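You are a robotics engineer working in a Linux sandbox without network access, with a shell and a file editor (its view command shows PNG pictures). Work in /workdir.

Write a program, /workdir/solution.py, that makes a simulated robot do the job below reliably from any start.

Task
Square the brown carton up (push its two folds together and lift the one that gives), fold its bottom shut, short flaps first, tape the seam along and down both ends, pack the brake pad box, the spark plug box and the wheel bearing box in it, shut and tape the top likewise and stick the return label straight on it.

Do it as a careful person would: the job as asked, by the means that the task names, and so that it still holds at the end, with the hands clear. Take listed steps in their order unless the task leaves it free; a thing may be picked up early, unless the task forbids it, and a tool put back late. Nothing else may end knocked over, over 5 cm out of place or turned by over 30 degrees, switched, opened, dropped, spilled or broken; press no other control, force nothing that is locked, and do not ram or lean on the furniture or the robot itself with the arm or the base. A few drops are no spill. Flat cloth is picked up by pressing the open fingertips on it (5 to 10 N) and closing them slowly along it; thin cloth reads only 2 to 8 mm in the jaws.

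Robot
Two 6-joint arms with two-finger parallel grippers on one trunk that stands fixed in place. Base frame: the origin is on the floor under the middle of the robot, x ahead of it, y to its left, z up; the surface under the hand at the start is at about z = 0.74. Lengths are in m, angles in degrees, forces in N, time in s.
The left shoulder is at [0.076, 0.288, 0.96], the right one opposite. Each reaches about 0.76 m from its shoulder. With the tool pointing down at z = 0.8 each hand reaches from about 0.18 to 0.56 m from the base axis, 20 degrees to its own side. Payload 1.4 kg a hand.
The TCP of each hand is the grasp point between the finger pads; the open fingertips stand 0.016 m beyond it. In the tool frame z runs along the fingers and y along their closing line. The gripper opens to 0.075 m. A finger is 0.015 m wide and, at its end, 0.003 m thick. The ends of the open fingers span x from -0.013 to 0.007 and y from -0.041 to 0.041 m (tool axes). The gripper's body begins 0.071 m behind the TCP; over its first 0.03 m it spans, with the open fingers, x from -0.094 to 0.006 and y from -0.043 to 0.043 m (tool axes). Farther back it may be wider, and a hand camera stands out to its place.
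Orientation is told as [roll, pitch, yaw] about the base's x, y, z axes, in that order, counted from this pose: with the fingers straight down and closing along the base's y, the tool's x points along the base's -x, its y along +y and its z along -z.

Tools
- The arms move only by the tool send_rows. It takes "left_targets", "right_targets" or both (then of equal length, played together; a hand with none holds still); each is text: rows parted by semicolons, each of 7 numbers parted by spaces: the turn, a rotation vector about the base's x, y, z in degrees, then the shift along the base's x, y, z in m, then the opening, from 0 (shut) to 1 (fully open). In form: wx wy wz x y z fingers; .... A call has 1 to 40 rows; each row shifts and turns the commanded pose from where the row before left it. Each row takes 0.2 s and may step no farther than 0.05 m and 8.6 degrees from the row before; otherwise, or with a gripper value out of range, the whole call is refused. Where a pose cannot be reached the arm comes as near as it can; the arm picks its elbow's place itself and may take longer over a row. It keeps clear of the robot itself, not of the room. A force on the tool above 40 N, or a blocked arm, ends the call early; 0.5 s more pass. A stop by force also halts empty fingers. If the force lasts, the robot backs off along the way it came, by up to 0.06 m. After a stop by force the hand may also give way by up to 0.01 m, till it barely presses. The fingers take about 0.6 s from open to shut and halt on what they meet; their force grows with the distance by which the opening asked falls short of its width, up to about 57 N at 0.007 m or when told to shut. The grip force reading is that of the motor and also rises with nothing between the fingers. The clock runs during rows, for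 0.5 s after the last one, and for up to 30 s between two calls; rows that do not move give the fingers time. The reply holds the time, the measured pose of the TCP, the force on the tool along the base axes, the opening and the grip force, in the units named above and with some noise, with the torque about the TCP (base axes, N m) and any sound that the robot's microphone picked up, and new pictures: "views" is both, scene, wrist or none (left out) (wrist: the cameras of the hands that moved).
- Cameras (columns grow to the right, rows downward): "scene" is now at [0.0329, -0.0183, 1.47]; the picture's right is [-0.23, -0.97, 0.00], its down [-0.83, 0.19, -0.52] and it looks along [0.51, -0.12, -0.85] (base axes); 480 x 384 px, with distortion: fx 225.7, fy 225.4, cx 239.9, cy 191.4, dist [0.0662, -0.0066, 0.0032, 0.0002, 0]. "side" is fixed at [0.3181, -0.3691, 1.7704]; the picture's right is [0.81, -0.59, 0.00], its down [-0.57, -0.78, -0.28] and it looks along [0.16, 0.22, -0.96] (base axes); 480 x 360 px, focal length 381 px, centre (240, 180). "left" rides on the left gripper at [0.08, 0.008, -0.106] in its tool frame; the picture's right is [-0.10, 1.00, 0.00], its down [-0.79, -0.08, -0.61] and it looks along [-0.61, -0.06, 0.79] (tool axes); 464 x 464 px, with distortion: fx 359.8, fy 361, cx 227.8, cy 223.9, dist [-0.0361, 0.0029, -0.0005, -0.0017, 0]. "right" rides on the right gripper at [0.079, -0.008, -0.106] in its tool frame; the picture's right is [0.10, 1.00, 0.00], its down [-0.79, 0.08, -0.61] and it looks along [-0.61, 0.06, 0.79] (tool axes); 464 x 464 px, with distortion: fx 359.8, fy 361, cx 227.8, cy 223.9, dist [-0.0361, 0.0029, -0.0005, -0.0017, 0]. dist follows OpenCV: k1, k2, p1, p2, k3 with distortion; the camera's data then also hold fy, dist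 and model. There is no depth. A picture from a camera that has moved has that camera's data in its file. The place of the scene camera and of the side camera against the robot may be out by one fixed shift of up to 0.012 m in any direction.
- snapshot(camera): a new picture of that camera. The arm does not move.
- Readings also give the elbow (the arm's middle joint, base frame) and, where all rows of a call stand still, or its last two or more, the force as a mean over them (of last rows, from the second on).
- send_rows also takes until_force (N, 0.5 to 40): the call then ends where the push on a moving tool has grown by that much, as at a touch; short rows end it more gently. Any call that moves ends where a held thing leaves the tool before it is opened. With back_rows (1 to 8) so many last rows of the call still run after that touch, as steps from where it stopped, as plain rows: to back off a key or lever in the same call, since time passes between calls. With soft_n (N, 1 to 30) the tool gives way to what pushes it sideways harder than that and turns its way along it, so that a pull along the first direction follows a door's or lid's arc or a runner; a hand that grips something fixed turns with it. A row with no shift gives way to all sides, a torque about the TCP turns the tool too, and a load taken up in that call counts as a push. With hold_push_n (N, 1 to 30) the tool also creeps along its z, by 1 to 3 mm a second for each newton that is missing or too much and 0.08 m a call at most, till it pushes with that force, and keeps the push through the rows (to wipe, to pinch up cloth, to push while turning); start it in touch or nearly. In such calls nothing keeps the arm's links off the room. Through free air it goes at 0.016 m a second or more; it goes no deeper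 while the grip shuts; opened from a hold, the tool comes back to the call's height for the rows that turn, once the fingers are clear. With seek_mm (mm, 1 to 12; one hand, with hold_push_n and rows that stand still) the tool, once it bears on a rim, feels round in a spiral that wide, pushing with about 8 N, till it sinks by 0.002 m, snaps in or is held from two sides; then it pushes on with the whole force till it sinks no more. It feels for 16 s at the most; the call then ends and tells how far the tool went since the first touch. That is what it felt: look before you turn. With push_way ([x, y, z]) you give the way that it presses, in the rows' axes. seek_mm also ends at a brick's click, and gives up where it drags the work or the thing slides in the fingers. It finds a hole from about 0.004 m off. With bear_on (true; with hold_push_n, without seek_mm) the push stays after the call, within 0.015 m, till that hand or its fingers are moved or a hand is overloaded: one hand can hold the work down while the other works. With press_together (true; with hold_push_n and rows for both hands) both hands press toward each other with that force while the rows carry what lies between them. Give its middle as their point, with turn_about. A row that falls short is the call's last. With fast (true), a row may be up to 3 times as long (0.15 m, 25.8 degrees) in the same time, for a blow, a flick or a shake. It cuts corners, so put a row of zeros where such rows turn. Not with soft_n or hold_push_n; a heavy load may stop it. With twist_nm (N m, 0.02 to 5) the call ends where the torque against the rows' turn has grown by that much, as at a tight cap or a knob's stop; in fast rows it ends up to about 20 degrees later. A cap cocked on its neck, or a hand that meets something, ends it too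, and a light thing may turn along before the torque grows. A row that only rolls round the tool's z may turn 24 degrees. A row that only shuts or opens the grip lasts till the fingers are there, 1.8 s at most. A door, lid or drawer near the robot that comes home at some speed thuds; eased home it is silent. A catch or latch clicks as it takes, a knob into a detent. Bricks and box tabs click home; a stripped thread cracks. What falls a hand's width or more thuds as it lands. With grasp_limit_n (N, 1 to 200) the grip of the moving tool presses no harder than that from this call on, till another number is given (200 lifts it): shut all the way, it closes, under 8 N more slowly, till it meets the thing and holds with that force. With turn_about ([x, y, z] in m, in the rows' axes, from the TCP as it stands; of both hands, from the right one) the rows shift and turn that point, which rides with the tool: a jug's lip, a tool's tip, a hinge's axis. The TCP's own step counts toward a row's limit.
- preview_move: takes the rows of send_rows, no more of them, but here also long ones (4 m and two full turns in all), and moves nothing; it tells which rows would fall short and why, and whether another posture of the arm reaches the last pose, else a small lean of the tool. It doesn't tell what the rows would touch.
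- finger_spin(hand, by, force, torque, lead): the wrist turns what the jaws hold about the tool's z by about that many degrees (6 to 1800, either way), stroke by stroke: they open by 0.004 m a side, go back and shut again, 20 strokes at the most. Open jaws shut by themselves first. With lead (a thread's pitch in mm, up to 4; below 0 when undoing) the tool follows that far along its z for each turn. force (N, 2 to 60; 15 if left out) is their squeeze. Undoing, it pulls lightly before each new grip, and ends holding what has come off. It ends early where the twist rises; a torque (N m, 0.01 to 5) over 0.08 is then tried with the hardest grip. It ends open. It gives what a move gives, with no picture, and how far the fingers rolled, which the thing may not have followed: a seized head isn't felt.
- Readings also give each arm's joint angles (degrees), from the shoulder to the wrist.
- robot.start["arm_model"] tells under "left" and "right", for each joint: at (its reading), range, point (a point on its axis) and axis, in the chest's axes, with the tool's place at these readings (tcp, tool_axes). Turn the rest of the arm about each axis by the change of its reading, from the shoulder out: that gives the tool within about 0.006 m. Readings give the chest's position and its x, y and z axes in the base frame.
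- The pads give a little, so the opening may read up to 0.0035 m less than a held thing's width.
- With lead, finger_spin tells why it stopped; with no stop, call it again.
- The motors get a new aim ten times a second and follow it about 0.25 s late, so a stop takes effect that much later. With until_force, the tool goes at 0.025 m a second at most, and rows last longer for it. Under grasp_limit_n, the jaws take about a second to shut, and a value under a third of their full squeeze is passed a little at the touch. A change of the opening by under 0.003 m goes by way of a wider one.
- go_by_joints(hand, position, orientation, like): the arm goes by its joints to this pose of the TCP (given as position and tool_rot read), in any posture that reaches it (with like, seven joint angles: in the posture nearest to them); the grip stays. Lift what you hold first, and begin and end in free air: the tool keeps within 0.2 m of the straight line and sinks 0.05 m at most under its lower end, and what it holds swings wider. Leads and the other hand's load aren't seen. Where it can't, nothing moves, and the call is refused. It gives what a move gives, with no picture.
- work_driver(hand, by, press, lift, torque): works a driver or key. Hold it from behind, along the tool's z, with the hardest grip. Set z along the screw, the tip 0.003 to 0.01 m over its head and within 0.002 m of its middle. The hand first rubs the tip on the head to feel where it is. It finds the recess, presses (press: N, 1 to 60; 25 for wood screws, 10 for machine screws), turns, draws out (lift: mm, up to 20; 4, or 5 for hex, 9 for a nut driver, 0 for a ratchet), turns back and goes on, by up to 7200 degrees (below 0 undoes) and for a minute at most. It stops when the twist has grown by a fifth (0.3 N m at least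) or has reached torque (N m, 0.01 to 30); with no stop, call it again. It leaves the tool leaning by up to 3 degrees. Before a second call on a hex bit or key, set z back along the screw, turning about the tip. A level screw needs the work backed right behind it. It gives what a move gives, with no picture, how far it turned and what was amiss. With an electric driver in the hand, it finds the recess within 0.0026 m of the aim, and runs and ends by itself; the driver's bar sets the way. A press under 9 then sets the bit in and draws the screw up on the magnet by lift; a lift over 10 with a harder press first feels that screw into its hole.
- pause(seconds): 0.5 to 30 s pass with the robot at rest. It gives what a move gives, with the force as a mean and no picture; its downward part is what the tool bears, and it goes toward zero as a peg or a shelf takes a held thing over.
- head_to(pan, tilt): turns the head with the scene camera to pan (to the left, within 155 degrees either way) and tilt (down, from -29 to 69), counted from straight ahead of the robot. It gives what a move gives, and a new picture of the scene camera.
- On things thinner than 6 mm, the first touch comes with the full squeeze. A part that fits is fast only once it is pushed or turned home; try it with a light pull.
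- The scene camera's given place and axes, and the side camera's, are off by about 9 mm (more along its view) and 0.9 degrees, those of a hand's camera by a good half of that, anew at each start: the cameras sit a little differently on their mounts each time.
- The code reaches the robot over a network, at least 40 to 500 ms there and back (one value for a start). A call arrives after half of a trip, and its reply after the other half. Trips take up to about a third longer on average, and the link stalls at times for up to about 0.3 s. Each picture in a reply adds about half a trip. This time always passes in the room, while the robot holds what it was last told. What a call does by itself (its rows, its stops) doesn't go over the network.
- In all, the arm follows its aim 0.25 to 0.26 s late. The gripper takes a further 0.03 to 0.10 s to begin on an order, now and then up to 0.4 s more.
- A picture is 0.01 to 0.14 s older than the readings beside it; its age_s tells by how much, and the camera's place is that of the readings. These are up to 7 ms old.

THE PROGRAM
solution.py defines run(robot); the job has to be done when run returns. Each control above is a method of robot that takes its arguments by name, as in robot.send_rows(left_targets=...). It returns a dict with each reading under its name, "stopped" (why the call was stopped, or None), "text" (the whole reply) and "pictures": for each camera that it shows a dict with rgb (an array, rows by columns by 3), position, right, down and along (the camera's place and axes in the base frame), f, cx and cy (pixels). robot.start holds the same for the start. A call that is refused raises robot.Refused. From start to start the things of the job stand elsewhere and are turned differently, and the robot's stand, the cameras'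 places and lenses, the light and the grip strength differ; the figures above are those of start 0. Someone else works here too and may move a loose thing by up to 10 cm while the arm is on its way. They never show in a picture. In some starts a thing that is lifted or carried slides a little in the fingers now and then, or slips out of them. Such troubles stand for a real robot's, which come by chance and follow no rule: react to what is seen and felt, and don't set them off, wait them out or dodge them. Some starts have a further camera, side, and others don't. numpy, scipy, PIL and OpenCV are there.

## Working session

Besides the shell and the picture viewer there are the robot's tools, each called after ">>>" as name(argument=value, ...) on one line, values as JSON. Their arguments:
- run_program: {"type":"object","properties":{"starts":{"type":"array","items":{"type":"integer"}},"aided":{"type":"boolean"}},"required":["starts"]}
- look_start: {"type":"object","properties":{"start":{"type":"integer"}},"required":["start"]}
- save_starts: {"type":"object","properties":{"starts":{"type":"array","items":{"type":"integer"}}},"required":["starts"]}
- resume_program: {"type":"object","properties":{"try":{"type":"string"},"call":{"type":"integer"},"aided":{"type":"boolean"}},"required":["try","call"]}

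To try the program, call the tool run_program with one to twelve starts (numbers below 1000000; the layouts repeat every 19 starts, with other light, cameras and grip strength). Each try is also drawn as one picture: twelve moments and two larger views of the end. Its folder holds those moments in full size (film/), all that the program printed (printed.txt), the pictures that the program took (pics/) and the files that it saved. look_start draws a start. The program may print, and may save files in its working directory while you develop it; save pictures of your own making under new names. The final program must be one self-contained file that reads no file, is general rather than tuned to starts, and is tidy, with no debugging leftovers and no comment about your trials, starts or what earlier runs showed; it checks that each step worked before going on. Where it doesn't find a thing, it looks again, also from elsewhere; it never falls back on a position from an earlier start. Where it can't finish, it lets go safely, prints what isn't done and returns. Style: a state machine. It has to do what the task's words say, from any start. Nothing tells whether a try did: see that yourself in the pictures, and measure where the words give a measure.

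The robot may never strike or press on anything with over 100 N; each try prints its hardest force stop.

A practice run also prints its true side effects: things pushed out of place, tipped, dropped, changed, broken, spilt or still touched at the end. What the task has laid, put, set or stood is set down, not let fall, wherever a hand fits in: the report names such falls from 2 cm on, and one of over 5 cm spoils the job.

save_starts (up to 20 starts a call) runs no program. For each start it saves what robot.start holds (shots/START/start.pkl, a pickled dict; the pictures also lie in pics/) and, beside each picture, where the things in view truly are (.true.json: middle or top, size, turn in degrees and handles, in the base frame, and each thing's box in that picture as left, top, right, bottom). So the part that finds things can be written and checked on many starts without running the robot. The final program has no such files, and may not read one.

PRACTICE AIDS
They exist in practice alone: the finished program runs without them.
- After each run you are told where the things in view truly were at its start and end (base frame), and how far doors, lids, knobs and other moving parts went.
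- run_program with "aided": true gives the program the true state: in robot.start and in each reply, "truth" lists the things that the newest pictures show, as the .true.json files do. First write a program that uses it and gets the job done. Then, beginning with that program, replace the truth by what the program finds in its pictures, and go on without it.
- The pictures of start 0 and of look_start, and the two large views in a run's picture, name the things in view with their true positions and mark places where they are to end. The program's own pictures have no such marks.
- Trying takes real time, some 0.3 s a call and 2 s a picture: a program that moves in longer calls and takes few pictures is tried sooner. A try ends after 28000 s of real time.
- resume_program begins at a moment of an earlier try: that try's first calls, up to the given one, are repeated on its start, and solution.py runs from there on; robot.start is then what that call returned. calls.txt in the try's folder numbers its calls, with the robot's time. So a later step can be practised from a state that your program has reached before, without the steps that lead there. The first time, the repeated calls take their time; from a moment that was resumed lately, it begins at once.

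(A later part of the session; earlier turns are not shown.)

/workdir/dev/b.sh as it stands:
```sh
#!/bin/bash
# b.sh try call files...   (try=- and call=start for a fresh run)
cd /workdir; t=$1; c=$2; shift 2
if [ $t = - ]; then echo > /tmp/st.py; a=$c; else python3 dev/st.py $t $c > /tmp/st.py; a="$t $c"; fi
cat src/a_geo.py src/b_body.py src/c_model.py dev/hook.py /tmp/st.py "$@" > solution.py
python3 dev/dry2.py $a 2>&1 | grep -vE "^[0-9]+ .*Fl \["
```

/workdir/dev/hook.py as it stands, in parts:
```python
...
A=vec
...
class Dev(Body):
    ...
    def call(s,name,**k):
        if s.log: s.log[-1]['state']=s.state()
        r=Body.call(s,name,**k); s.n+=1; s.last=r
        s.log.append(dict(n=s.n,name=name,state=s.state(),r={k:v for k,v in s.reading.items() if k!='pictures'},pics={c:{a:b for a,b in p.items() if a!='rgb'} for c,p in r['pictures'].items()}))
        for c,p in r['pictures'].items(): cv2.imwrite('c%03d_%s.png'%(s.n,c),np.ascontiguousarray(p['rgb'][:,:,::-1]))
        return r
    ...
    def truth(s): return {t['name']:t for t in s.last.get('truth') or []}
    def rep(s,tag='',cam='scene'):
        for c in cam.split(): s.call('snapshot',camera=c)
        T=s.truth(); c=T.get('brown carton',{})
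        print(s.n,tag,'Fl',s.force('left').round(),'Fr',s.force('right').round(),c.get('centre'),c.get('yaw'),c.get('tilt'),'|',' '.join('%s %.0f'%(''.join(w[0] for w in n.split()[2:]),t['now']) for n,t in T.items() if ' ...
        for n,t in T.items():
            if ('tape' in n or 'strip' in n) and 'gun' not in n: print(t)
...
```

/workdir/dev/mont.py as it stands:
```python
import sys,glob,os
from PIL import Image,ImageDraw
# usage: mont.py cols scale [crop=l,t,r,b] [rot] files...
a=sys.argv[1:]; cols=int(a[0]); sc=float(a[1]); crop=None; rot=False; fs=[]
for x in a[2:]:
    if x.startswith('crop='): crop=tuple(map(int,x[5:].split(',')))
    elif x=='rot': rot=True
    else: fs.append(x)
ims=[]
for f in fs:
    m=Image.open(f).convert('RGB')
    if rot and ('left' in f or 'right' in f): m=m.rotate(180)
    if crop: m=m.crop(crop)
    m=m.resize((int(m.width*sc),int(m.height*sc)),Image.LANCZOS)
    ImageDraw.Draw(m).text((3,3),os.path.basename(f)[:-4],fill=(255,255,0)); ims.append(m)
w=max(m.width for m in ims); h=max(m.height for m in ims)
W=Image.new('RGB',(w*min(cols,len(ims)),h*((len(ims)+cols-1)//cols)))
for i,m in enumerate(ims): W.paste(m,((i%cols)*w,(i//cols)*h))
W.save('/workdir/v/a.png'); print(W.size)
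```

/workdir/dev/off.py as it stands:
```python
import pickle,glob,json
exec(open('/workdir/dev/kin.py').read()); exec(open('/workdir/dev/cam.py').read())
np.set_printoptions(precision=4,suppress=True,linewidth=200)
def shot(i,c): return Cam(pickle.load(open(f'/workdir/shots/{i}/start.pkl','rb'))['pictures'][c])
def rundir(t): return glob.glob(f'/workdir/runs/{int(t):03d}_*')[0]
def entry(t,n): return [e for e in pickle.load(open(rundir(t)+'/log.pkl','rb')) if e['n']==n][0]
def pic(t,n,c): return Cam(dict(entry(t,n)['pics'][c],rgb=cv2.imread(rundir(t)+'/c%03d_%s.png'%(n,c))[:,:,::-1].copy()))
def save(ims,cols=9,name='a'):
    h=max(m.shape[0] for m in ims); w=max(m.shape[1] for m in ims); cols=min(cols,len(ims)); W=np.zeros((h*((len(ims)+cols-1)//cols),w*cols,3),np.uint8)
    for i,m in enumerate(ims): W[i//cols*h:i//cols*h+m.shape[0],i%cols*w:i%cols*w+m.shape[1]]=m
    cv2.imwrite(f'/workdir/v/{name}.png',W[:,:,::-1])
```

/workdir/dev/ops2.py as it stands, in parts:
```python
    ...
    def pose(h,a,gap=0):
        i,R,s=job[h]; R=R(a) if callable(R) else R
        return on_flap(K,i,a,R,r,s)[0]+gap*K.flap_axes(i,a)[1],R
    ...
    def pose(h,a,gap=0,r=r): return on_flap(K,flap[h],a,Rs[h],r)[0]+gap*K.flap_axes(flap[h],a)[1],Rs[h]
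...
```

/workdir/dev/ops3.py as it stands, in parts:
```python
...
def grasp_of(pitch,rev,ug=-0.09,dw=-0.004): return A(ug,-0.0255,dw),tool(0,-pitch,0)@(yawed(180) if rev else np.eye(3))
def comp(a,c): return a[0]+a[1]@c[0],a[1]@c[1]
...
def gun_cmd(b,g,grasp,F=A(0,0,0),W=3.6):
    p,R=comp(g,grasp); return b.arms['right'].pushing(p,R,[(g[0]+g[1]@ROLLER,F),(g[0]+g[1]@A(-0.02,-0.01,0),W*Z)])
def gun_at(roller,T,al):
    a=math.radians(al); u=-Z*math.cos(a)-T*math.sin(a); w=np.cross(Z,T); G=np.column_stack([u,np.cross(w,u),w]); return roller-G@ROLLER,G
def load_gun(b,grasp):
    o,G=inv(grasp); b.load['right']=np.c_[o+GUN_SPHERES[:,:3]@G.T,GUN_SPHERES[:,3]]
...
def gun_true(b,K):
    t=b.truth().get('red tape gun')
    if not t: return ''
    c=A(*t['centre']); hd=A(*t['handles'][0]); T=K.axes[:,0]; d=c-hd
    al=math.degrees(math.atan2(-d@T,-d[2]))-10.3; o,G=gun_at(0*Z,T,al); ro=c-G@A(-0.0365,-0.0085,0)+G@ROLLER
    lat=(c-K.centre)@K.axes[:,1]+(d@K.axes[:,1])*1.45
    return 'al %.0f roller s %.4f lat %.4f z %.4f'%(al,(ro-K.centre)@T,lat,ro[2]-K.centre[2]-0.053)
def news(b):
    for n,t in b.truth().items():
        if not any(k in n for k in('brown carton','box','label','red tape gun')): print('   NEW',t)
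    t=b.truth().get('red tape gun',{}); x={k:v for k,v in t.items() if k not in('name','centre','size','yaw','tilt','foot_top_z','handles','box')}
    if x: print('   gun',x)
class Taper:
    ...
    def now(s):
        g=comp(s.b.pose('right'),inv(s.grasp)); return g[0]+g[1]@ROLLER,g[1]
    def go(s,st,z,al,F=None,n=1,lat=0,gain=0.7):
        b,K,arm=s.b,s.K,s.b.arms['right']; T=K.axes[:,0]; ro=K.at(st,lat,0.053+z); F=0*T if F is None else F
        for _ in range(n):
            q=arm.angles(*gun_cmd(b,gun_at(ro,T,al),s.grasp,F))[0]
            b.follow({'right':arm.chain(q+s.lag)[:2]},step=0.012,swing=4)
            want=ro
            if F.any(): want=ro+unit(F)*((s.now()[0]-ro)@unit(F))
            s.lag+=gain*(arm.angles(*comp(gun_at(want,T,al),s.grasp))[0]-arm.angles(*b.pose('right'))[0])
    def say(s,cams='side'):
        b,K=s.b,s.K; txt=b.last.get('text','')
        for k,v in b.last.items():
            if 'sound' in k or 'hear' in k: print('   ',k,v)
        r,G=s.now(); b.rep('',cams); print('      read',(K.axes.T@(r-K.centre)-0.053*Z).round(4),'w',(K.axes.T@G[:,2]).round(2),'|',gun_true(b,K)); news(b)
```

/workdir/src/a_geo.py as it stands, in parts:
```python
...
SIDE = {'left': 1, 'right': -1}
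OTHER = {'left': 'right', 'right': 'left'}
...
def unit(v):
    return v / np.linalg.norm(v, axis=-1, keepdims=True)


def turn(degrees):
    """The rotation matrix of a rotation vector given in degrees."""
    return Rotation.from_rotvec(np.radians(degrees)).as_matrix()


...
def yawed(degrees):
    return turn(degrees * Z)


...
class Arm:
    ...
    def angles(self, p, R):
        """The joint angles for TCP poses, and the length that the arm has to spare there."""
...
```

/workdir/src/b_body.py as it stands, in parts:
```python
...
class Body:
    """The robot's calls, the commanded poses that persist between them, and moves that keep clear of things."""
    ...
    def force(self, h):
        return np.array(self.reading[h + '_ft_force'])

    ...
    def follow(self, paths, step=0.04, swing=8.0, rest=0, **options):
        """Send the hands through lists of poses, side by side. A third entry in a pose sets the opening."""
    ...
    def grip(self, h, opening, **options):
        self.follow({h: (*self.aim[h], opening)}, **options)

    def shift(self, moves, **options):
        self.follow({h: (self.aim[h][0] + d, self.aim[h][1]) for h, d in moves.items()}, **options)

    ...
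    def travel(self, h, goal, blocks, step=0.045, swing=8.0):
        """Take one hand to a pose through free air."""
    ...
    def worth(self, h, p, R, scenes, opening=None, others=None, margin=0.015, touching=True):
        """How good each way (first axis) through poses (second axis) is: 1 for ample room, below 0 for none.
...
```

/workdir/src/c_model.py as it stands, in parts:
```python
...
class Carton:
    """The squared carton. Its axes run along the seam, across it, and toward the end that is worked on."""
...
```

```bash
cd /workdir && cat dev/ops.py dev/ops2.py; cat dev/cam.py; cat dev/dry2.py
```

```text
def true_carton(b,flaps=(0,0,0,0),legs=True,guess=None):
    b.call('snapshot',camera='scene'); T=b.truth()
    if guess is not None and 'dry' in sys.argv[0]: return guess
    c=A(*T['brown carton inside']['top']); yaw=T['brown carton inside']['yaw']%180
    for u,v in(('left wall','right wall'),('back wall','')):
        u,v=('brown carton '+u).strip(),('brown carton '+v).strip()
        if u in T and v in T: c=(A(*T[u]['centre'])+T[v]['centre'])/2; break
    c[2]=0.876 if legs else 0.7925
    print('carton',c,yaw); return Carton(c,yawed(yaw),flaps,legs)
def clasp(b,way,blocks,opening=0.6,at=(0,0)):
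    """way: list of Cartons. Picks each hand's tool axes in the carton's axes"""
    out={}
    for h in HANDS:
        s=SIDE[h]; G=[];cost=[]
        for gam in (25,35,45,55):
            for psi in range(0,360,15):
                lean=vec(0,math.cos(math.radians(psi)),math.sin(math.radians(psi)))
                z=-s*X*math.cos(math.radians(gam))-lean*math.sin(math.radians(gam))
                for cam in (1,-1):
                    y=cam*np.cross(X,lean); G.append(np.column_stack([np.cross(y,z),y,z])); cost.append((gam,psi,cam))
        G=np.array(G); R=np.array([[k.axes@g for k in way] for g in G])
        tips=np.array([k.at(s*(LENGTH/2+0.006),*at) for k in way])
        w=b.worth(h,behind(tips,R),R,[blocks+k.blocks() for k in way],opening); j=np.argmax(w); print(h,w[j].round(2),cost[j],(w>0.7).sum())
        out[h]=G[j]
    return out
def held_at(b,G,k,F,gap=0,at=(0,0),opening=0.6):
    o={}
    for h in HANDS:
        s=SIDE[h]; t=k.at(s*(LENGTH/2+0.005+gap),*at); R=k.axes@G[h]
        o[h]=(*b.arms[h].pushing(behind(t,R),R,[(t,-s*F*k.axes[:,0]+0.5*Z*(F>0))]),opening)
    return o
def between(k0,k1,n,lift):
    w=turn_of(k1.axes@k0.axes.T); out=[k0]
    for t in np.linspace(0,1,n):
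        k=Carton(k0.centre+(k1.centre-k0.centre)*t,turn(w*t)@k0.axes,k0.flaps,k0.legs)
        c,ax,half=k.hull(); k.centre=k.centre+Z*max(0,TABLE+lift-(c[2]-np.abs(ax[2])@half)); out.append(k)
    return out+[k1]
def carry(b,k0,k1,blocks,n=5,F=8,lift=0.025,at=(0,0)):
    way=between(k0,k1,n,lift); G=clasp(b,way,blocks,at=at)
    for h in HANDS: b.grip(h,0.6); b.travel(h,held_at(b,G,k0,0,0.025,at)[h],blocks+[k0.hull()])
    b.follow(held_at(b,G,k0,F,at=at),step=0.012,swing=3,rest=1); b.rep('clasped')
    b.follow(seq([held_at(b,G,k,F,at=at) for k in way[1:n//2+2]]),step=0.02,swing=5); b.rep('half')
    way[-1]=Carton(k1.centre-0.006*Z,k1.axes)
    b.follow(seq([held_at(b,G,k,F,at=at) for k in way[n//2+2:]]),step=0.02,swing=5); b.rep('down')
    b.follow(held_at(b,G,way[-1],0,0.025,at),step=0.012,swing=3); b.rep('let go')
def zyz(R): e=Rotation.from_matrix(R@DOWN).as_euler('ZYZ',degrees=True); return (round(wrap(e[0]+180)),round(e[1]),round(wrap(e[2]+180)))
def fold_plan(b,h,K,i,angles,off,blocks,others=None):
    mid,out,half=K.hinge(i); tips=[]; scenes=[]
    for a in angles:
        al,n=K.flap_axes(i,a); tips.append(mid+al*0.066+n*0.008+off)
        f=[max(v,a) if j<=(i|1) else v for j,v in enumerate(K.flaps)]; scenes.append(blocks+Carton(K.centre,K.axes,f,K.legs).blocks(hollow=True))
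    Rs,w=b.sweep(h,tips,scenes,others); print(h,round(w,2),[zyz(R) for R in Rs])
    return Rs,[(behind(t,R),R) for t,R in zip(tips,Rs)]
def fold(b,K,flap,angles,off,blocks,force):
    P={}; P['left']=fold_plan(b,'left',K,flap['left'],angles,off,blocks); P['right']=fold_plan(b,'right',K,flap['right'],angles,off,blocks,P['left'][1])
    from scipy.spatial.transform import Slerp
    def w(a,gap=0,F=0):
        o={}
        for h,i in flap.items():
            al,n=K.flap_axes(i,a); t=K.hinge(i)[0]+al*0.066+n*(0.006+gap)+off; R=Slerp(angles,Rotation.from_matrix(P[h][0]))(a).as_matrix()
            o[h]=b.arms[h].pushing(behind(t,R),R,[(t,-F*n)])
        return o
    for h in HANDS: b.grip(h,0); b.travel(h,w(0,0.02)[h],blocks+K.blocks())
    b.rep('ready'); top=angles[-1]
    for th in np.linspace(0,top,5)[1:]: b.follow(seq([w(a,F=force*(0.2+a/110)) for a in (th-top/8,th)]),step=0.012); b.rep(th)
    rest=0.59*(top-12); b.follow(seq([w(a) for a in np.linspace(top,rest,4)]+[w(rest,0.02)]),step=0.015); b.rep('free')
    K.flaps[flap['left']]=K.flaps[flap['right']]=rest
THINGS=[Block(A(0.611,0.19,0.777),np.eye(3),A(.06,.06,.04)),Block(A(0.365,0.164,0.753),yawed(-75),A(.045,.024,.013)),Block(A(0.484,-0.481,0.769),yawed(10),A(.155,.063,.03)),Block(A(0.84,-0.14,0.87),np.eye(3),A(.095,.21,.135))]
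def finger_edges():
    z=np.linspace(0.016,-0.06,26); back=np.interp(-z,[-0.016,0.002,0.018,0.035,0.06],[-0.010,-0.021,-0.038,-0.056,-0.086])
    thick=np.interp(-z,[-0.016,0.002,0.018,0.035,0.06],[0.003,0.008,0.013,0.021,0.036])
    return np.vstack([np.column_stack([x+0*z,s*thick*k,z]) for x,k in((back,0.8),(0.006,1)) for s in(1,-1)])
EDGES=finger_edges()
def on_flap(K,i,angle,R,r=0.06,station=0):
    """TCP at which the shut fingers touch the flap, contact point"""
    mid,out,half=K.hinge(i); al,n=K.flap_axes(i,angle); side=K.axes[:,0] if i>1 else K.axes[:,1]
    pts=(EDGES-TIP*Z)@np.swapaxes(R,-1,-2); a=r+pts@al; need=np.where(a<=FLAP,CARD/2-pts@n,-1)
    s=need.max(-1); tip=mid+side*station+al*r+s[...,None]*n
    return behind(tip,R),s
def plan_fold(b,K,pair,angles,blocks,stations=(0,),r=0.06):
    R=leanings(range(10,71,10),range(-135,136,15),range(-90,91,30)); best={}
    scenes=[blocks+Carton(K.centre,K.axes,[max(v,a) if j<=(pair[0]|1) else v for j,v in enumerate(K.flaps)],K.legs).blocks(hollow=True) for a in angles]
    for h,i in zip(HANDS,pair):
        cand=[]
        for st in stations:
            ps=[on_flap(K,i,a,R,r,st*SIDE[h]) for a in angles]; p=np.stack([v[0] for v in ps],1); s=np.max([v[1] for v in ps],0)
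            RR=np.repeat(R[:,None],len(angles),1); room=b.arms[h].room(p,RR).min(1); ok=np.nonzero((room>4)&(s<0.03))[0]
            q=b.arms[h].angles(p[ok],RR[ok])[0]; w=np.minimum(room[ok]/12,1)
            for k,sc in enumerate(scenes):
                g=b.gaps(h,q[:,k],sc,0,False)[0]; w=np.minimum(w,g[:,26:].min(1)/0.02)
                g=b.gaps(h,q[:,k],[v for j,v in enumerate(sc) if j!=len(blocks)+i],0,False)[0]; w=np.minimum(w,(g[:,4:26].min(1)+0.002)/0.008)
            sc=w-s[ok]*40-st*3
            for j in np.argsort(-sc)[:40]: cand.append((sc[j],w[j],R[ok[j]],st*SIDE[h],q[j],s[ok[j]]))
        best[h]=sorted(cand,key=lambda c:-c[0])[:60]
    S={h:b.arms[h].spheres(np.array([c[4][[0,len(angles)//2,-1]] for c in best[h]]),hand_spheres(0)[::2]) for h in HANDS}
    top=(-9,)
    for i,c in enumerate(best['left']):
        d=np.linalg.norm(S['left'][0][i][None,:,:,None]-S['right'][0][:,:,None],axis=-1)-S['left'][1][:,None]-S['right'][1]
        d=d.min((1,2,3)); tot=c[0]+np.array([v[0] for v in best['right']])+2*np.minimum(d/0.025,1); j=np.argmax(tot)
        if tot[j]>top[0]: top=(tot[j],c,best['right'][j],d[j])
    print('fold plan',[(zyz(c[2]),round(c[1],2),c[3],round(c[5],3)) for c in top[1:3]],'gap %.3f'%top[3])
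    return {h:(c[2],c[3]) for h,c in zip(HANDS,top[1:3])}
def fold2(b,K,pair,top,blocks,force,stations=(0,),r=0.06):
    P=plan_fold(b,K,pair,np.linspace(0,top,5),blocks,stations,r)
    def w(a,gap=0,F=0):
        o={}
        for h,i in zip(HANDS,pair):
            R,st=P[h]; n=K.flap_axes(i,a)[1]; p=on_flap(K,i,a,R,r,st)[0]+gap*n
            o[h]=b.arms[h].pushing(p,R,[(p,-F*n)])
        return o
    for h in HANDS: b.grip(h,0); b.travel(h,w(0,0.02)[h],blocks+K.blocks())
    b.rep('ready')
    lag=b.track([w(0,0.01),w(0)],step=0.015)
    for th in np.linspace(0,top,5)[1:]: lag=b.track([w(a) for a in (th-top/6,th-top/12,th)],loads=lag,step=0.015); b.rep(th)
    b.track([w(top)],loads=lag); b.rep('top')
    rest=0.59*(top-12); b.follow(seq([w(a) for a in np.linspace(top,rest,4)]+[w(rest,0.02)]),step=0.015); b.rep('free')
    for i in pair: K.flaps[i]=rest
def slide(b,h,K,K1,blocks,i=2):
    def w(k,dz,op):
        R=k.axes@np.column_stack([-X,Y,-Z]); R=R if h=='right' else yawed(180)@R
        R=turn(-10*k.axes[:,0]*(dz>0))@turn(20*k.axes[:,1]*SIDE[h])@R
        return (behind(k.hinge(i)[0]+Z*(FLAP+dz),R),R,op)
    b.grip(h,0.6); b.travel(h,w(K,0.03,0.6),blocks+K.blocks()); b.follow({h:w(K,-0.035,0.6)},step=0.02); b.grip(h,0); b.rep('pinched')
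    b.follow({h:[w(k,-0.035,0) for k in between(K,K1,4,0)]},step=0.015,swing=4); b.rep('slid'); b.grip(h,0.6); b.follow({h:w(K1,0.02,0.6)}); b.rep('free')
def across(K,i,tilt):
    out=K.hinge(i)[1]; a=math.radians(tilt); z=-Z*math.cos(a)-out*math.sin(a); y=np.cross(Z,-out)
    return np.column_stack([np.cross(y,z),y,z])
def fold3(b,K,pair,Rs,top,blocks,force,opening=0.6,r=0.06,start=0,st=(0,0)):
    def w(a,gap=0,F=0):
        o={}
        for h,i,R,s in zip(HANDS,pair,Rs,st):
            R=R(a) if callable(R) else R
            n=K.flap_axes(i,a)[1]; p=on_flap(K,i,a,R,r,s)[0]+gap*n
            o[h]=b.arms[h].pushing(p,R,[(p,-F*n)])
        return o
    for h in HANDS: b.grip(h,opening); b.travel(h,w(start,0.02)[h],blocks+K.blocks(hollow=True))
    b.follow(w(start,0,force/2),step=0.012); b.rep('ready')
    for th in np.linspace(start,top,5)[1:]: b.follow(seq([w(a,F=force) for a in (th-(top-start)/8,th)]),step=0.012); b.rep(th)
    rest=0.59*(top-12); b.follow(seq([w(a) for a in np.linspace(top,rest,4)]+[w(rest,0.02)]),step=0.015); b.rep('free')
    for i in pair: K.flaps[i]=rest
def fold4(b,K,pair,Rs,top,blocks,force,opening=0.6,r=0.06,start=0,st=(0,0),verbose=True):
    job=dict(zip(HANDS,zip(pair,Rs,st)))
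    def pose(h,a,gap=0):
        i,R,s=job[h]; R=R(a) if callable(R) else R
        return on_flap(K,i,a,R,r,s)[0]+gap*K.flap_axes(i,a)[1],R
    def push(h,a,F,along=None):
        p,R=pose(h,a); return b.arms[h].pushing(p,R,[(p,-F*K.flap_axes(job[h][0],a if along is None else along)[1])])
    grid=np.arange(-20,top+21,2.); arc={h:np.array([pose(h,a)[0] for a in grid]) for h in HANDS}
    now=lambda h:grid[np.argmin(np.linalg.norm(arc[h]-b.pose(h)[0],axis=1))]
    for h in HANDS: b.grip(h,opening); b.travel(h,pose(h,start,0.02),blocks+K.blocks(hollow=True))
    b.follow({h:push(h,start,force/2) for h in HANDS},step=0.012); b.rep('ready')
    F={h:force for h in HANDS}; goal=start
    for n in range(22):
        goal=min(top,max(goal,min(now(h) for h in HANDS)+16))
        b.follow({h:push(h,goal,F[h],goal-6) for h in HANDS},step=0.015)
        for h in HANDS: F[h]=np.clip(F[h]+0.12*(goal-now(h)),1,14)
        if verbose: b.rep('%.0f: %s'%(goal,[(int(now(h)),round(float(F[h]),1)) for h in HANDS]))
        if min(now(h) for h in HANDS)>top-5: break
    far=min(now(h) for h in HANDS); rest=0.59*(far-12)
    b.follow({h:[pose(h,a) for a in np.linspace(now(h),rest,4)]+[pose(h,rest,0.025)] for h in HANDS},step=0.015); b.rep('free')
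    for i in pair: K.flaps[i]=rest
def fold5(b,K,Rs,blocks,r=0.066):
    flap=dict(right=2,left=3)
    def pose(h,a,gap=0,r=r): return on_flap(K,flap[h],a,Rs[h],r)[0]+gap*K.flap_axes(flap[h],a)[1],Rs[h]
    def exert(h,pose,F): return b.arms[h].pushing(*pose,[(pose[0],F)])
    def one(h,brace,down):
        grid=np.arange(-20,111,2.); arc=np.array([pose(h,a)[0] for a in grid]); now=lambda:grid[np.argmin(np.linalg.norm(arc-b.pose(h)[0],axis=1))]
        F=7; goal=0
        for n in range(14):
            goal=min(92,max(goal,now()+18)); al,nm=K.flap_axes(flap[h],goal-8); f=-F*nm-2*al
            b.follow({h:exert(h,pose(h,goal),f),OTHER[h]:exert(OTHER[h],brace,-f*[1,1,0]*(0.7 if down>5 else 1)-down*Z)},step=0.015)
            F=np.clip(F+0.12*(goal-now()),2,14); b.rep('%.0f: %d %.1f'%(goal,now(),F))
            if now()>84: break
    start=dict(right=pose('right',0,0.02),left=pose('left',0,0.02,0.025))
    for h in HANDS[::-1]: b.grip(h,0); b.travel(h,start[h],blocks+K.blocks(hollow=True))
    b.follow(dict(right=pose('right',0),left=pose('left',0,0,0.025)),step=0.012); b.rep('ready')
    one('right',pose('left',0,0,0.025),0)
    b.follow(dict(right=exert('right',pose('right',90),-18*Z),left=[pose('left',0,0.015,0.025),pose('left',0,0.015),pose('left',0)]),step=0.015); b.rep('held')
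    one('left',pose('right',90),18)
    b.follow({h:[pose(h,a) for a in (90,70,46)]+[pose(h,46,0.025)] for h in HANDS},step=0.015); b.rep('free')
    K.flaps[2]=K.flaps[3]=46
class Cam:
    def __init__(s,p):
        s.rgb=p.get('rgb'); s.p=np.array(p['position'],float)
        u,_,vt=np.linalg.svd(np.array([p['right'],p['down'],p['along']],float)); s.R=u@vt
        s.f=np.array([p['f'],p.get('fy',p['f'])]); s.c=np.array([p['cx'],p['cy']]); s.k=np.array(p.get('dist',[0]*5),float)
    def proj(s,P):
        v=(np.asarray(P,float)-s.p)@s.R.T; z=np.maximum(v[...,2],1e-3); x=v[...,0]/z; y=v[...,1]/z; r=x*x+y*y; k=s.k
        d=1+k[0]*r+k[1]*r*r+k[4]*r**3
        return np.stack([x*d+2*k[2]*x*y+k[3]*(r+2*x*x),y*d+k[2]*(r+2*y*y)+2*k[3]*x*y],-1)*s.f+s.c
    def ray(s,uv):
        uv=np.asarray(uv,float); K=np.array([[s.f[0],0,s.c[0]],[0,s.f[1],s.c[1]],[0,0,1]])
        n=cv2.undistortPoints(uv.reshape(-1,1,2),K,s.k).reshape(-1,2)
        return (np.c_[n,np.ones(len(n))]@s.R).reshape(*uv.shape[:-1],3)
    def hit(s,uv,z):
        d=s.ray(uv); return s.p+d*((z-s.p[2])/d[...,2:3])
    def plan(s,o,ex,ey,n,m):
        i,j=np.mgrid[0:n,0:m]; uv=s.proj(np.asarray(o)+i[...,None]*np.asarray(ex)+j[...,None]*np.asarray(ey)).astype(np.float32)
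        return cv2.remap(s.rgb,uv[...,0],uv[...,1],cv2.INTER_CUBIC)
import sys,pickle,os,glob,numpy as np
os.makedirs('/tmp/dry',exist_ok=True); src=open('/workdir/solution.py').read(); os.chdir('/tmp/dry')
G={}; exec(compile(src,'solution.py','exec'),G); tool,turn,R2rpy,Arm=[G[k] for k in('tool','turn','R2rpy','Arm')]
class Fake:
    class Refused(Exception): pass
    def __init__(s,a):
        if len(a)==1: s.start=pickle.load(open(f'/workdir/shots/{a[0]}/start.pkl','rb'))
        else:
            L=pickle.load(open(glob.glob(f'/workdir/runs/{a[0]}_*/log.pkl')[0],'rb')); e=[e for e in L if e['n']==int(a[1])][0]; s.start=dict(e['r'],pictures={})
        s.k={h:Arm(G['ARM'][h],np.array([0,0,.96])) for h in G['ARM']}; s.r=dict(s.start); s.n=int(a[1]) if len(a)>1 else 0
        s.c={h:(np.array(s.r[h+'_position']),tool(*s.r[h+'_tool_rot'])) for h in s.k}
        if 'STATE' in G: s.c={h:(np.array(G['STATE'][h][0]),tool(*G['STATE'][h][1])) for h in s.k}
        s.r={k:v for k,v in s.r.items() if 'reach' not in k}
    def out(s,cam=None):
        s.n+=1
        for h in s.k: s.r[h+'_position']=list(s.c[h][0]); s.r[h+'_tool_rot']=list(R2rpy(s.c[h][1]))
        s.r['pictures']={cam:dict(rgb=np.zeros((8,8,3),np.uint8))} if cam else {}; s.r['stopped']=None
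        return dict(s.r)
    def send_rows(s,**k):
        for h in s.k:
            if h+'_targets' in k:
                bad=[]
                for i,row in enumerate(k[h+'_targets'].split(';')):
                    x=np.array(row.split(),float); s.c[h]=(s.c[h][0]+x[3:6],turn(x[:3])@s.c[h][1]); m=s.k[h].room(*s.c[h])
                    if m<0: bad.append((round(float(m),1),i,np.degrees(s.k[h].angles(*s.c[h])[0]).round()))
                if bad: print(s.n+1,h,s.c[h][0].round(3),'BAD',len(bad),min(bad,key=lambda b:b[0]))
        return s.out()
    def snapshot(s,camera): return s.out(camera)
    def pause(s,seconds): return s.out()
    def head_to(s,pan,tilt): return s.out('scene')
G['run'](Fake(sys.argv[1:]))
```

```bash
cd /workdir && cat > dev/y4.py <<'E'
def exp(b):
    K=Carton(A(0.4075,-0.12,0.876),yawed(115),(90,90,90,90)); r=grasp_of(20,True); T=K.axes[:,0]; t=Taper(b,K,r)
    b.rep('','right')
    t.go(-0.17,-0.02,15,n=2); b.rep('','right')
    t.go(-0.19,0.03,35,n=2); b.rep('','right left')
    t.go(-0.17,0.05,55,n=2); b.rep('','right side')
E
dev/b.sh 035 208 dev/ops.py dev/ops2.py dev/ops3.py dev/y4.py
```

```text
(no output)
```

>>> resume_program(try="035_start14", call=208, aided=true)

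```text
start 14: the program ran to its end; ended at 295 s after 12 calls; force stops 0; side effects: rt carton back bottom is still touched; rt carton front bottom is still touched; rt gun is still touched; picture: runs/036_start14/film.png
truly, at the start (base frame, m): brown carton middle [0.46, -0.06, 0.742], turned -90.0 degrees; brake pad box middle [0.321, 0.267, 0.757], turned -93.0 degrees; brown carton inside top [0.415, -0.06, 0.828], turned -90.0 degrees; spark plug box middle [0.365, 0.119, 0.753], turned -65.0 degrees; wheel bearing box middle [0.545, 0.323, 0.752], turned 61.0 degrees; return label middle [0.585, 0.19, 0.815], turned -90.0 degrees; brown carton front bottom flap middle [0.366, -0.06, 0.742], turned to 0.0 degrees (shut 90.0, open 0.0); brown carton left bottom flap middle [0.37, -0.025, 0.749], turned to 0.0 degrees (shut 90.0, open 0.0); brown carton back bottom flap middle [0.366, -0.23, 0.752], turned to 0.0 degrees (shut 90.0, open 0.0); brown carton left wall middle [0.46, -0.025, 0.749], turned to 2.0 degrees (shut 90.0, open 0.0); brown carton back wall middle [0.46, -0.23, 0.752], turned to 178.0 degrees (shut 90.0, open 0.0); brown carton left top flap middle [0.55, -0.025, 0.749], turned to 0.0 degrees (shut 90.0, open 0.0); brown carton front top flap middle [0.554, -0.06, 0.742], turned to 0.0 degrees (shut 90.0, open 0.0); label feeder middle [0.611, 0.19, 0.777], turned -90.0 degrees; brown carton back top flap middle [0.554, -0.23, 0.752], turned to 0.0 degrees (shut 90.0, open 0.0)
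truly, at the end (base frame, m): brown carton middle [0.334, -0.151, 0.876], turned -64.0 degrees; brake pad box middle [0.313, 0.295, 0.757], turned -92.0 degrees; brown carton inside top [0.412, -0.113, 0.921], turned -64.0 degrees; spark plug box middle [0.365, 0.164, 0.753], turned -75.0 degrees; wheel bearing box middle [0.545, 0.323, 0.752], turned 61.0 degrees; return label middle [0.585, 0.19, 0.815], turned -90.0 degrees; brown carton left bottom flap middle [0.378, -0.046, 0.92], turned to 94.4 degrees (shut 90.0, open 0.0); red tape gun middle [0.435, -0.198, 1.105], turned -67.0 degrees; brown carton left wall middle [0.361, -0.006, 0.876], turned to 87.7 degrees (shut 90.0, open 0.0); brown carton front bottom flap middle [0.373, -0.132, 0.927], turned to 90.4 degrees (shut 90.0, open 0.0); brown carton back bottom flap middle [0.454, -0.1, 0.927], turned to 90.4 degrees (shut 90.0, open 0.0); brown carton back wall middle [0.493, -0.082, 0.876], turned to 92.3 degrees (shut 90.0, open 0.0); brown carton left top flap middle [0.36, -0.006, 0.786], turned to -0.5 degrees (shut 90.0, open 0.0); brown carton right bottom flap middle [0.449, -0.187, 0.918], turned to 97.3 degrees (shut 90.0, open 0.0); brown carton front top flap middle [0.331, -0.152, 0.783], turned to -3.1 degrees (shut 90.0, open 0.0); brown carton right wall middle [0.466, -0.226, 0.876], turned to 87.7 degrees (shut 90.0, open 0.0)
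truly, parts that move: brown carton front bottom flap turns from 90 (shut) to 0 (open) degrees: 0 at the start, 0 to 90.4 on the way, 90.4 at the end; brown carton left bottom flap turns from 90 (shut) to 0 (open) degrees: 0 at the start, 0 to 94.4 on the way, 94.4 at the end; brown carton back bottom flap turns from 90 (shut) to 0 (open) degrees: 0 at the start, 0 to 90.5 on the way, 90.4 at the end; brown carton left wall turns from 90 (shut) to 0 (open) degrees: 2 at the start, 2 to 87.7 on the way, 87.7 at the end; brown carton back wall turns from 90 (shut) to 0 (open) degrees: 178 at the start, 92.3 to 178 on the way, 92.3 at the end; brown carton left top flap turns from 90 (shut) to 0 (open) degrees: 0 at the start, -0.5 to 0 on the way, -0.5 at the end; brown carton front top flap turns from 90 (shut) to 0 (open) degrees: 0 at the start, -3.2 to 0.5 on the way, -3.1 at the end; brown carton back top flap turns from 90 (shut) to 0 (open) degrees: 0 at the start, 0 to 0 on the way, 0 at the end
209  Fl [-5.  8. 21.] Fr [  7. -15.  -1.] [0.332, -0.148, 0.88] -64.0 90 | lbf 94 lw 88 fbf 90 bbf 90 rbf 97 rw 88 ftf -3
212  Fl [-3.  4. 17.] Fr [-2.  1. -7.] [0.333, -0.151, 0.876] -64.0 90 | lbf 94 lw 88 fbf 90 bbf 90 rbf 97 ftf -3 rw 88
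216  Fl [-3.  6. 18.] Fr [-0. -1. -5.] [0.334, -0.151, 0.876] -64.0 90 | lbf 94 lw 88 fbf 90 bbf 90 rbf 97 ftf -3 rw 88
220  Fl [-4.  4. 18.] Fr [ 0. -0. -4.] [0.334, -0.151, 0.876] -64.0 90 | lbf 94 lw 88 fbf 90 bbf 90 rbf 97 ftf -3 rw 88
```

```bash
cd /workdir && python3 dev/mont.py 3 1 rot runs/036*/c2*_right.png runs/036*/c216_left.png runs/036*/c220_side.png;  python3 - <<'E'
exec(open('dev/off.py').read())
for n in range(182,209): print(n,entry(35,n)['name'],entry(35,n)['r'].get('text','').split('heard')[1:],end='; ')
for n in range(209,221): print(n,entry(36,n)['r'].get('text','').split('heard')[1:],end='; ')
E
```

```text
(1440, 928)
182 snapshot []; 183 send_rows [': rip']; 184 send_rows []; 185 snapshot []; 186 send_rows []; 187 snapshot []; 188 send_rows []; 189 snapshot []; 190 send_rows [': snap, rip']; 191 snapshot []; 192 send_rows [': rip']; 193 send_rows []; 194 snapshot []; 195 snapshot []; 196 send_rows [': rip, snap']; 197 send_rows []; 198 snapshot []; 199 snapshot []; 200 send_rows []; 201 snapshot []; 202 snapshot []; 203 send_rows []; 204 snapshot []; 205 snapshot []; 206 send_rows []; 207 snapshot []; 208 snapshot []; 209 []; 210 []; 211 []; 212 []; 213 []; 214 []; 215 []; 216 []; 217 []; 218 []; 219 []; 220 []; 
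```

View /workdir/v/a.png

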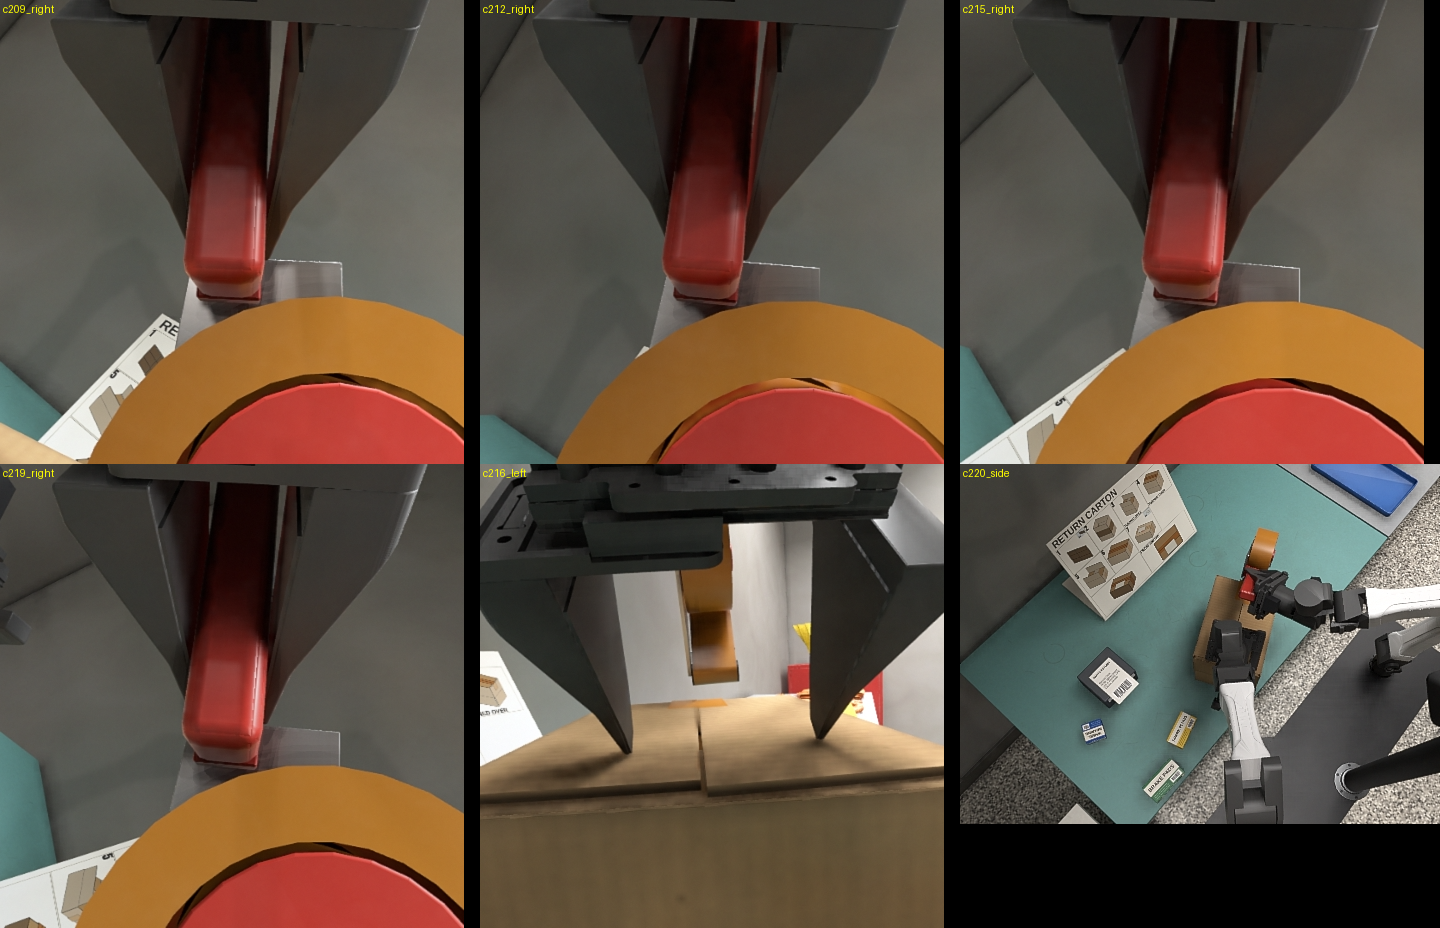

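```bash
cd /workdir && tail -32 runs/033*/solution.py | grep -n -A30 "def exp"; cat runs/033*/printed.txt | tail -20 | cut -c1-220
```

```text
18:def exp(b):
19-    K=true_carton(b,(94,98,53,48),guess=Carton(A(0.408,-0.119,0.876),yawed(115),(94,98,53,48)))
20-    b.travel('left',(A(0.33,0.15,1.05),tool(0,-40,-50)),THINGS+K.blocks())
21-    b.call('head_to',pan=-35,tilt=55)
22-    g=true_gun(b,(A(0.5185,-0.4663,0.769),yawed(10))); others=[THINGS[i] for i in(0,1,3)]+K.blocks(); print(g[0])
23-    n=grasp_of(20,False); r=grasp_of(20,True)
24-    take_gun(b,g,n,others)
25-    way=[(g[0]+A(-0.04,0.0,0)*k+0.004*Z,yawed(50*k)@g[1]) for k in (0,0.33,0.66,1)]
26-    b.follow({'right':[gun_cmd(b,w,n) for w in way]+[gun_cmd(b,(way[-1][0]-0.008*Z,way[-1][1]),n,W=0)]},step=0.02); b.grip('right',0.75); b.shift({'right':0.07*Z}); b.rep('turned','scene right'); show(b,'gun')
27-    g=true_gun(b,way[-1]); take_gun(b,g,r,others); b.rep('taken','right'); show(b,'gun'); print(b.pose('right'))
28-    b.follow({'right':[gun_cmd(b,(g[0]+z*Z,g[1]),r) for z in (0.02,0.08)]},step=0.02); b.rep('lifted'); show(b,'gun'); load_gun(b,r)
29-    T=K.axes[:,0]
30-    b.travel('right',gun_cmd(b,gun_at(K.at(-0.17,0,0.02),T,15),r),others); b.rep('ready'); show(b,'gun')
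31-    b.grip('left',1); b.travel('left',hold_pose(b,K,0.06,0.075,0),others)
32-    b.follow({'left':[hold_pose(b,K,0.06,0.04,6),hold_pose(b,K,0.06,0,15)]},step=0.012); b.rep('held','scene left side')
carton [ 0.4085 -0.1195  0.876 ] 115.0
[ 0.5185 -0.4663  0.769 ]
at [ 0.0034 -0.0013  0.0013]
width 0.0217
159 turned Fl [ 1. -0.  0.] Fr [ 0.  0. -0.] [0.329, -0.154, 0.876] -65.0 90 | lw 88 lbf 94 bbf 48 fbf 53 rbf 97
    {'name': 'red tape gun', 'centre': [0.471, -0.504, 0.769], 'yaw': 58.0, 'tilt': 0, 'handles': [[0.437, -0.592, 0.769]]}
at [ 0.0023 -0.0009  0.0004]
width 0.0221
167 taken Fl [ 0. -0. -0.] Fr [-1.  4.  3.] [0.329, -0.154, 0.876] -65.0 90 | lw 88 lbf 94 bbf 48 fbf 53 rbf 97
    {'name': 'red tape gun', 'centre': [0.474, -0.505, 0.769], 'yaw': 57.0, 'tilt': 0, 'handles': [[0.437, -0.593, 0.769]]}
(array([ 0.4591, -0.5593,  0.7652]), array([[ 0.5007,  0.8446,  0.1896],
       [ 0.7952, -0.5354,  0.2848],
       [ 0.342 ,  0.0082, -0.9397]]))
169 lifted Fl [ 1. -1.  0.] Fr [ 1. -0. -5.] [0.329, -0.154, 0.876] -65.0 90 | lw 88 lbf 94 bbf 48 fbf 53 rbf 97
    {'name': 'red tape gun', 'centre': [0.471, -0.504, 0.827], 'yaw': 56.0, 'tilt': 3, 'handles': [[0.434, -0.591, 0.826]]}
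171 ready Fl [ 1. -0. -0.] Fr [ 1.  0. -2.] [0.329, -0.154, 0.876] -65.0 90 | rbf 97 bbf 48 fbf 53 lw 88 lbf 94
    {'name': 'red tape gun', 'centre': [0.476, -0.291, 1.032], 'yaw': -92.0, 'tilt': 85, 'handles': [[0.47, -0.256, 1.121]]}
177 held Fl [-3.  6. 19.] Fr [ 2. -0. -2.] [0.328, -0.154, 0.876] -65.0 90 | lbf 94 lw 88 fbf 90 bbf 90 rbf 97 rw 88
```

```bash
cd /workdir && python3 - <<'E'
s=open('dev/hook.py').read()
s=s.replace("r=Body.call(s,name,**k); s.n+=1; s.last=r","r=Body.call(s,name,**k); s.n+=1; s.last=r\n        if 'heard' in r.get('text',''): print('   >>',s.n,r['text'].split('heard')[1].split('\\n')[0])")
open('dev/hook.py','w').write(s)
s=open('dev/ops3.py').read()
s=s.replace("""            s.lag+=gain*(arm.angles(*comp(gun_at(want,T,al),s.grasp))[0]-arm.angles(*b.pose('right'))[0])""","""            e=arm.angles(*comp(gun_at(want,T,al),s.grasp))[0]-arm.angles(*b.pose('right'))[0]
            s.lag+=gain*e*min(1,0.012/np.linalg.norm(want-s.now()[0]+1e-9))""")
s=s.replace("st,z,al,F=None,n=1,lat=0,gain=0.7","st,z,al,F=None,n=1,lat=-0.011,gain=0.6")
s=s.replace("""        for k,v in b.last.items():
            if 'sound' in k or 'hear' in k: print('   ',k,v)
        r,G=s.now(); b.rep('',cams); print('      read',(K.axes.T@(r-K.centre)-0.053*Z).round(4),'w',(K.axes.T@G[:,2]).round(2),'|',gun_true(b,K)); news(b)""","""        r,G=s.now()
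        for c in cams.split(): b.call('snapshot',camera=c)
        print(b.n,'F',(K.axes.T@b.force('right')).round(),'read',(K.axes.T@(r-K.centre)-0.053*Z).round(3),'al %.0f'%math.degrees(math.atan2(-G[:,0]@K.axes[:,0],-G[2,0])),'|',gun_true(b,K) if cams else '',b.truth().get('brown carton',{}).get('centre','') if cams else '')""")
s+='''
def put_gun(b,r,blocks,g=(A(0.49,-0.52,0.769),yawed(57))):
    b.travel('right',gun_cmd(b,(g[0]+0.08*Z,g[1]),r),blocks); b.follow({'right':gun_cmd(b,(g[0]-0.004*Z,g[1]),r,W=0)},step=0.015); b.grip('right',0.75); b.shift({'right':0.09*Z}); b.load['right']=np.zeros((0,4))
def look_at(b,h,target,dist,blocks,dirs):
    best=None
    for d in dirs:
        for spin in range(0,360,30):
            d=unit(np.array(d,float)); x=unit(np.cross(d,Z+0.01*X)); x=turn(spin*d)@x
            C=np.column_stack([x,np.cross(d,x),d]); s=SIDE[h]
            M=np.column_stack([A(-0.1*s,1,0),A(-0.79,-0.08*s,-0.61),A(-0.61,-0.06*s,0.79)]); u,_,vt=np.linalg.svd(M); R=C@(u@vt).T
            p=target-d*dist-R@A(0.08,0.008*s,-0.106); w=b.worth(h,p[None,None],R[None,None],[blocks],others=[b.pose(OTHER[h])],touching=False)[0]
            if best is None or w>best[0]+0.05: best=(w,p,R)
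    print('look',round(best[0],2)); b.travel(h,best[1:],blocks); b.call('snapshot',camera=h)
'''
open('dev/ops3.py','w').write(s)
E
cat > dev/y4.py <<'E'
def exp(b):
    K=Carton(A(0.4075,-0.12,0.876),yawed(115),(90,90,90,90)); r=grasp_of(20,True); T=K.axes[:,0]; t=Taper(b,K,r); load_gun(b,r)
    t.go(-0.17,-0.045,-20,n=4); t.say()
    t.go(-0.143,-0.045,-20,6*T,2); t.say()
    for z in(-0.033,-0.022,-0.012): t.go(-0.143,z,-20,6*T); t.say('')
    t.go(-0.143,-0.003,-15,2*T); t.say()
    for s,z,al in((-0.143,0.008,-10),(-0.14,0.018,0),(-0.13,0.022,10),(-0.115,0.02,20)): t.go(s,z,al); t.say('side')
    t.go(-0.105,0.012,25,-7*Z); t.say('side left')
    for s in(-0.09,-0.075,-0.06,-0.045): t.go(s,0.012,25,-7*Z); t.say('')
    t.say('side left')
E
dev/b.sh 033 177 dev/ops.py dev/ops2.py dev/ops3.py dev/y4.py | grep -v "read"
```

```text
(no output)
```

>>> resume_program(try="033_start14", call=177, aided=true)

```text
start 14: the program ran to its end; ended at 288 s after 30 calls; force stops 0; side effects: rt carton back bottom is still touched; rt carton front bottom is still touched; rt gun is still touched; picture: runs/037_start14/film.png
truly, at the start (base frame, m): brown carton middle [0.46, -0.06, 0.742], turned -90.0 degrees; brake pad box middle [0.321, 0.267, 0.757], turned -93.0 degrees; brown carton inside top [0.415, -0.06, 0.828], turned -90.0 degrees; spark plug box middle [0.365, 0.119, 0.753], turned -65.0 degrees; wheel bearing box middle [0.545, 0.323, 0.752], turned 61.0 degrees; return label middle [0.585, 0.19, 0.815], turned -90.0 degrees; brown carton front bottom flap middle [0.366, -0.06, 0.742], turned to 0.0 degrees (shut 90.0, open 0.0); brown carton left bottom flap middle [0.37, -0.025, 0.749], turned to 0.0 degrees (shut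 90.0, open 0.0); brown carton back bottom flap middle [0.366, -0.23, 0.752], turned to 0.0 degrees (shut 90.0, open 0.0); brown carton left wall middle [0.46, -0.025, 0.749], turned to 2.0 degrees (shut 90.0, open 0.0); brown carton back wall middle [0.46, -0.23, 0.752], turned to 178.0 degrees (shut 90.0, open 0.0); brown carton left top flap middle [0.55, -0.025, 0.749], turned to 0.0 degrees (shut 90.0, open 0.0); brown carton front top flap middle [0.554, -0.06, 0.742], turned to 0.0 degrees (shut 90.0, open 0.0); label feeder middle [0.611, 0.19, 0.777], turned -90.0 degrees; brown carton back top flap middle [0.554, -0.23, 0.752], turned to 0.0 degrees (shut 90.0, open 0.0)
truly, at the end (base frame, m): brown carton middle [0.329, -0.154, 0.876], turned -65.0 degrees; brake pad box middle [0.313, 0.295, 0.757], turned -92.0 degrees; brown carton inside top [0.408, -0.117, 0.921], turned -65.0 degrees; spark plug box middle [0.365, 0.164, 0.753], turned -75.0 degrees; wheel bearing box middle [0.545, 0.323, 0.752], turned 61.0 degrees; return label middle [0.585, 0.19, 0.815], turned -90.0 degrees; brown carton left bottom flap middle [0.374, -0.049, 0.92], turned to 94.4 degrees (shut 90.0, open 0.0); red tape gun middle [0.425, -0.145, 1.09], turned -69.0 degrees; brown carton front bottom flap middle [0.368, -0.135, 0.927], turned to 90.3 degrees (shut 90.0, open 0.0); brown carton left wall middle [0.357, -0.009, 0.876], turned to 87.7 degrees (shut 90.0, open 0.0); brown carton back bottom flap middle [0.45, -0.104, 0.927], turned to 90.4 degrees (shut 90.0, open 0.0); brown carton back wall middle [0.489, -0.085, 0.876], turned to 92.3 degrees (shut 90.0, open 0.0); brown carton right bottom flap middle [0.444, -0.19, 0.918], turned to 97.3 degrees (shut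 90.0, open 0.0); brown carton left top flap middle [0.357, -0.009, 0.786], turned to -0.5 degrees (shut 90.0, open 0.0); brown carton front top flap middle [0.329, -0.154, 0.783], turned to -0.7 degrees (shut 90.0, open 0.0); brown carton right wall middle [0.461, -0.23, 0.876], turned to 87.7 degrees (shut 90.0, open 0.0)
truly, parts that move: brown carton front bottom flap turns from 90 (shut) to 0 (open) degrees: 0 at the start, 0 to 90.3 on the way, 90.3 at the end; brown carton left bottom flap turns from 90 (shut) to 0 (open) degrees: 0 at the start, 0 to 94.4 on the way, 94.4 at the end; brown carton back bottom flap turns from 90 (shut) to 0 (open) degrees: 0 at the start, 0 to 90.5 on the way, 90.4 at the end; brown carton left wall turns from 90 (shut) to 0 (open) degrees: 2 at the start, 2 to 87.7 on the way, 87.7 at the end; brown carton back wall turns from 90 (shut) to 0 (open) degrees: 178 at the start, 92.3 to 178 on the way, 92.3 at the end; brown carton left top flap turns from 90 (shut) to 0 (open) degrees: 0 at the start, -0.5 to 0 on the way, -0.5 at the end; brown carton front top flap turns from 90 (shut) to 0 (open) degrees: 0 at the start, -0.8 to 0.5 on the way, -0.7 at the end; brown carton back top flap turns from 90 (shut) to 0 (open) degrees: 0 at the start, 0 to 0 on the way, 0 at the end
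182 F [ 3.  2. -6.] read [-0.17  -0.01  -0.045] al -20 | al -23 roller s -0.1637 lat -0.0023 z -0.0414 [0.328, -0.154, 0.876]
   >> 183 : rip
185 F [-8. -0. -3.] read [-0.137 -0.01  -0.048] al -21 | al -23 roller s -0.1367 lat -0.0014 z -0.0450 [0.329, -0.154, 0.876]
   >> 186 : rip
186 F [-7. -1. -4.] read [-0.137 -0.011 -0.039] al -20 |  
187 F [-5.  1. -6.] read [-0.137 -0.01  -0.029] al -20 |  
   >> 188 : rip
188 F [-6. -0. -5.] read [-0.137 -0.01  -0.016] al -20 |  
190 F [-1. -0. -4.] read [-0.13  -0.014  0.007] al -15 | al -18 roller s -0.1268 lat -0.0046 z 0.0090 [0.329, -0.154, 0.876]
192 F [-1.  1. -5.] read [-0.134 -0.012  0.013] al -10 | al -12 roller s -0.1298 lat -0.0008 z 0.0134 [0.329, -0.154, 0.876]
194 F [-2. -1. -4.] read [-0.137 -0.013  0.027] al 0 | al -2 roller s -0.1322 lat 0.0004 z 0.0262 [0.329, -0.154, 0.876]
196 F [-1. -1. -3.] read [-0.124 -0.005  0.021] al 9 | al 7 roller s -0.1203 lat 0.0102 z 0.0203 [0.329, -0.154, 0.876]
198 F [-1. -2. -2.] read [-0.114 -0.003  0.018] al 20 | al 18 roller s -0.1084 lat 0.0102 z 0.0161 [0.329, -0.154, 0.876]
   >> 199 : rip
201 F [-0. -0.  5.] read [-0.109 -0.006  0.013] al 26 | al 24 roller s -0.1051 lat 0.0091 z 0.0117 [0.329, -0.154, 0.876]
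   >> 202 : rip
202 F [-2. -1.  1.] read [-0.097 -0.006  0.012] al 26 |  
203 F [-2.  1.  2.] read [-0.086 -0.007  0.012] al 27 |  
   >> 204 : rip
204 F [-1.  1.  1.] read [-0.063 -0.012  0.012] al 25 |  
   >> 205 : rip
205 F [-2.  1.  1.] read [-0.043 -0.014  0.011] al 25 |  
207 F [-2.  1.  1.] read [-0.043 -0.014  0.011] al 25 | al 23 roller s -0.0405 lat -0.0002 z 0.0115 [0.329, -0.154, 0.876]
```

```bash
cd /workdir && cat runs/037*/printed.txt | tail -3 >/dev/null; ls runs/037*/c*left.png
```

```text
runs/037_start14/c201_left.png
runs/037_start14/c207_left.png
```

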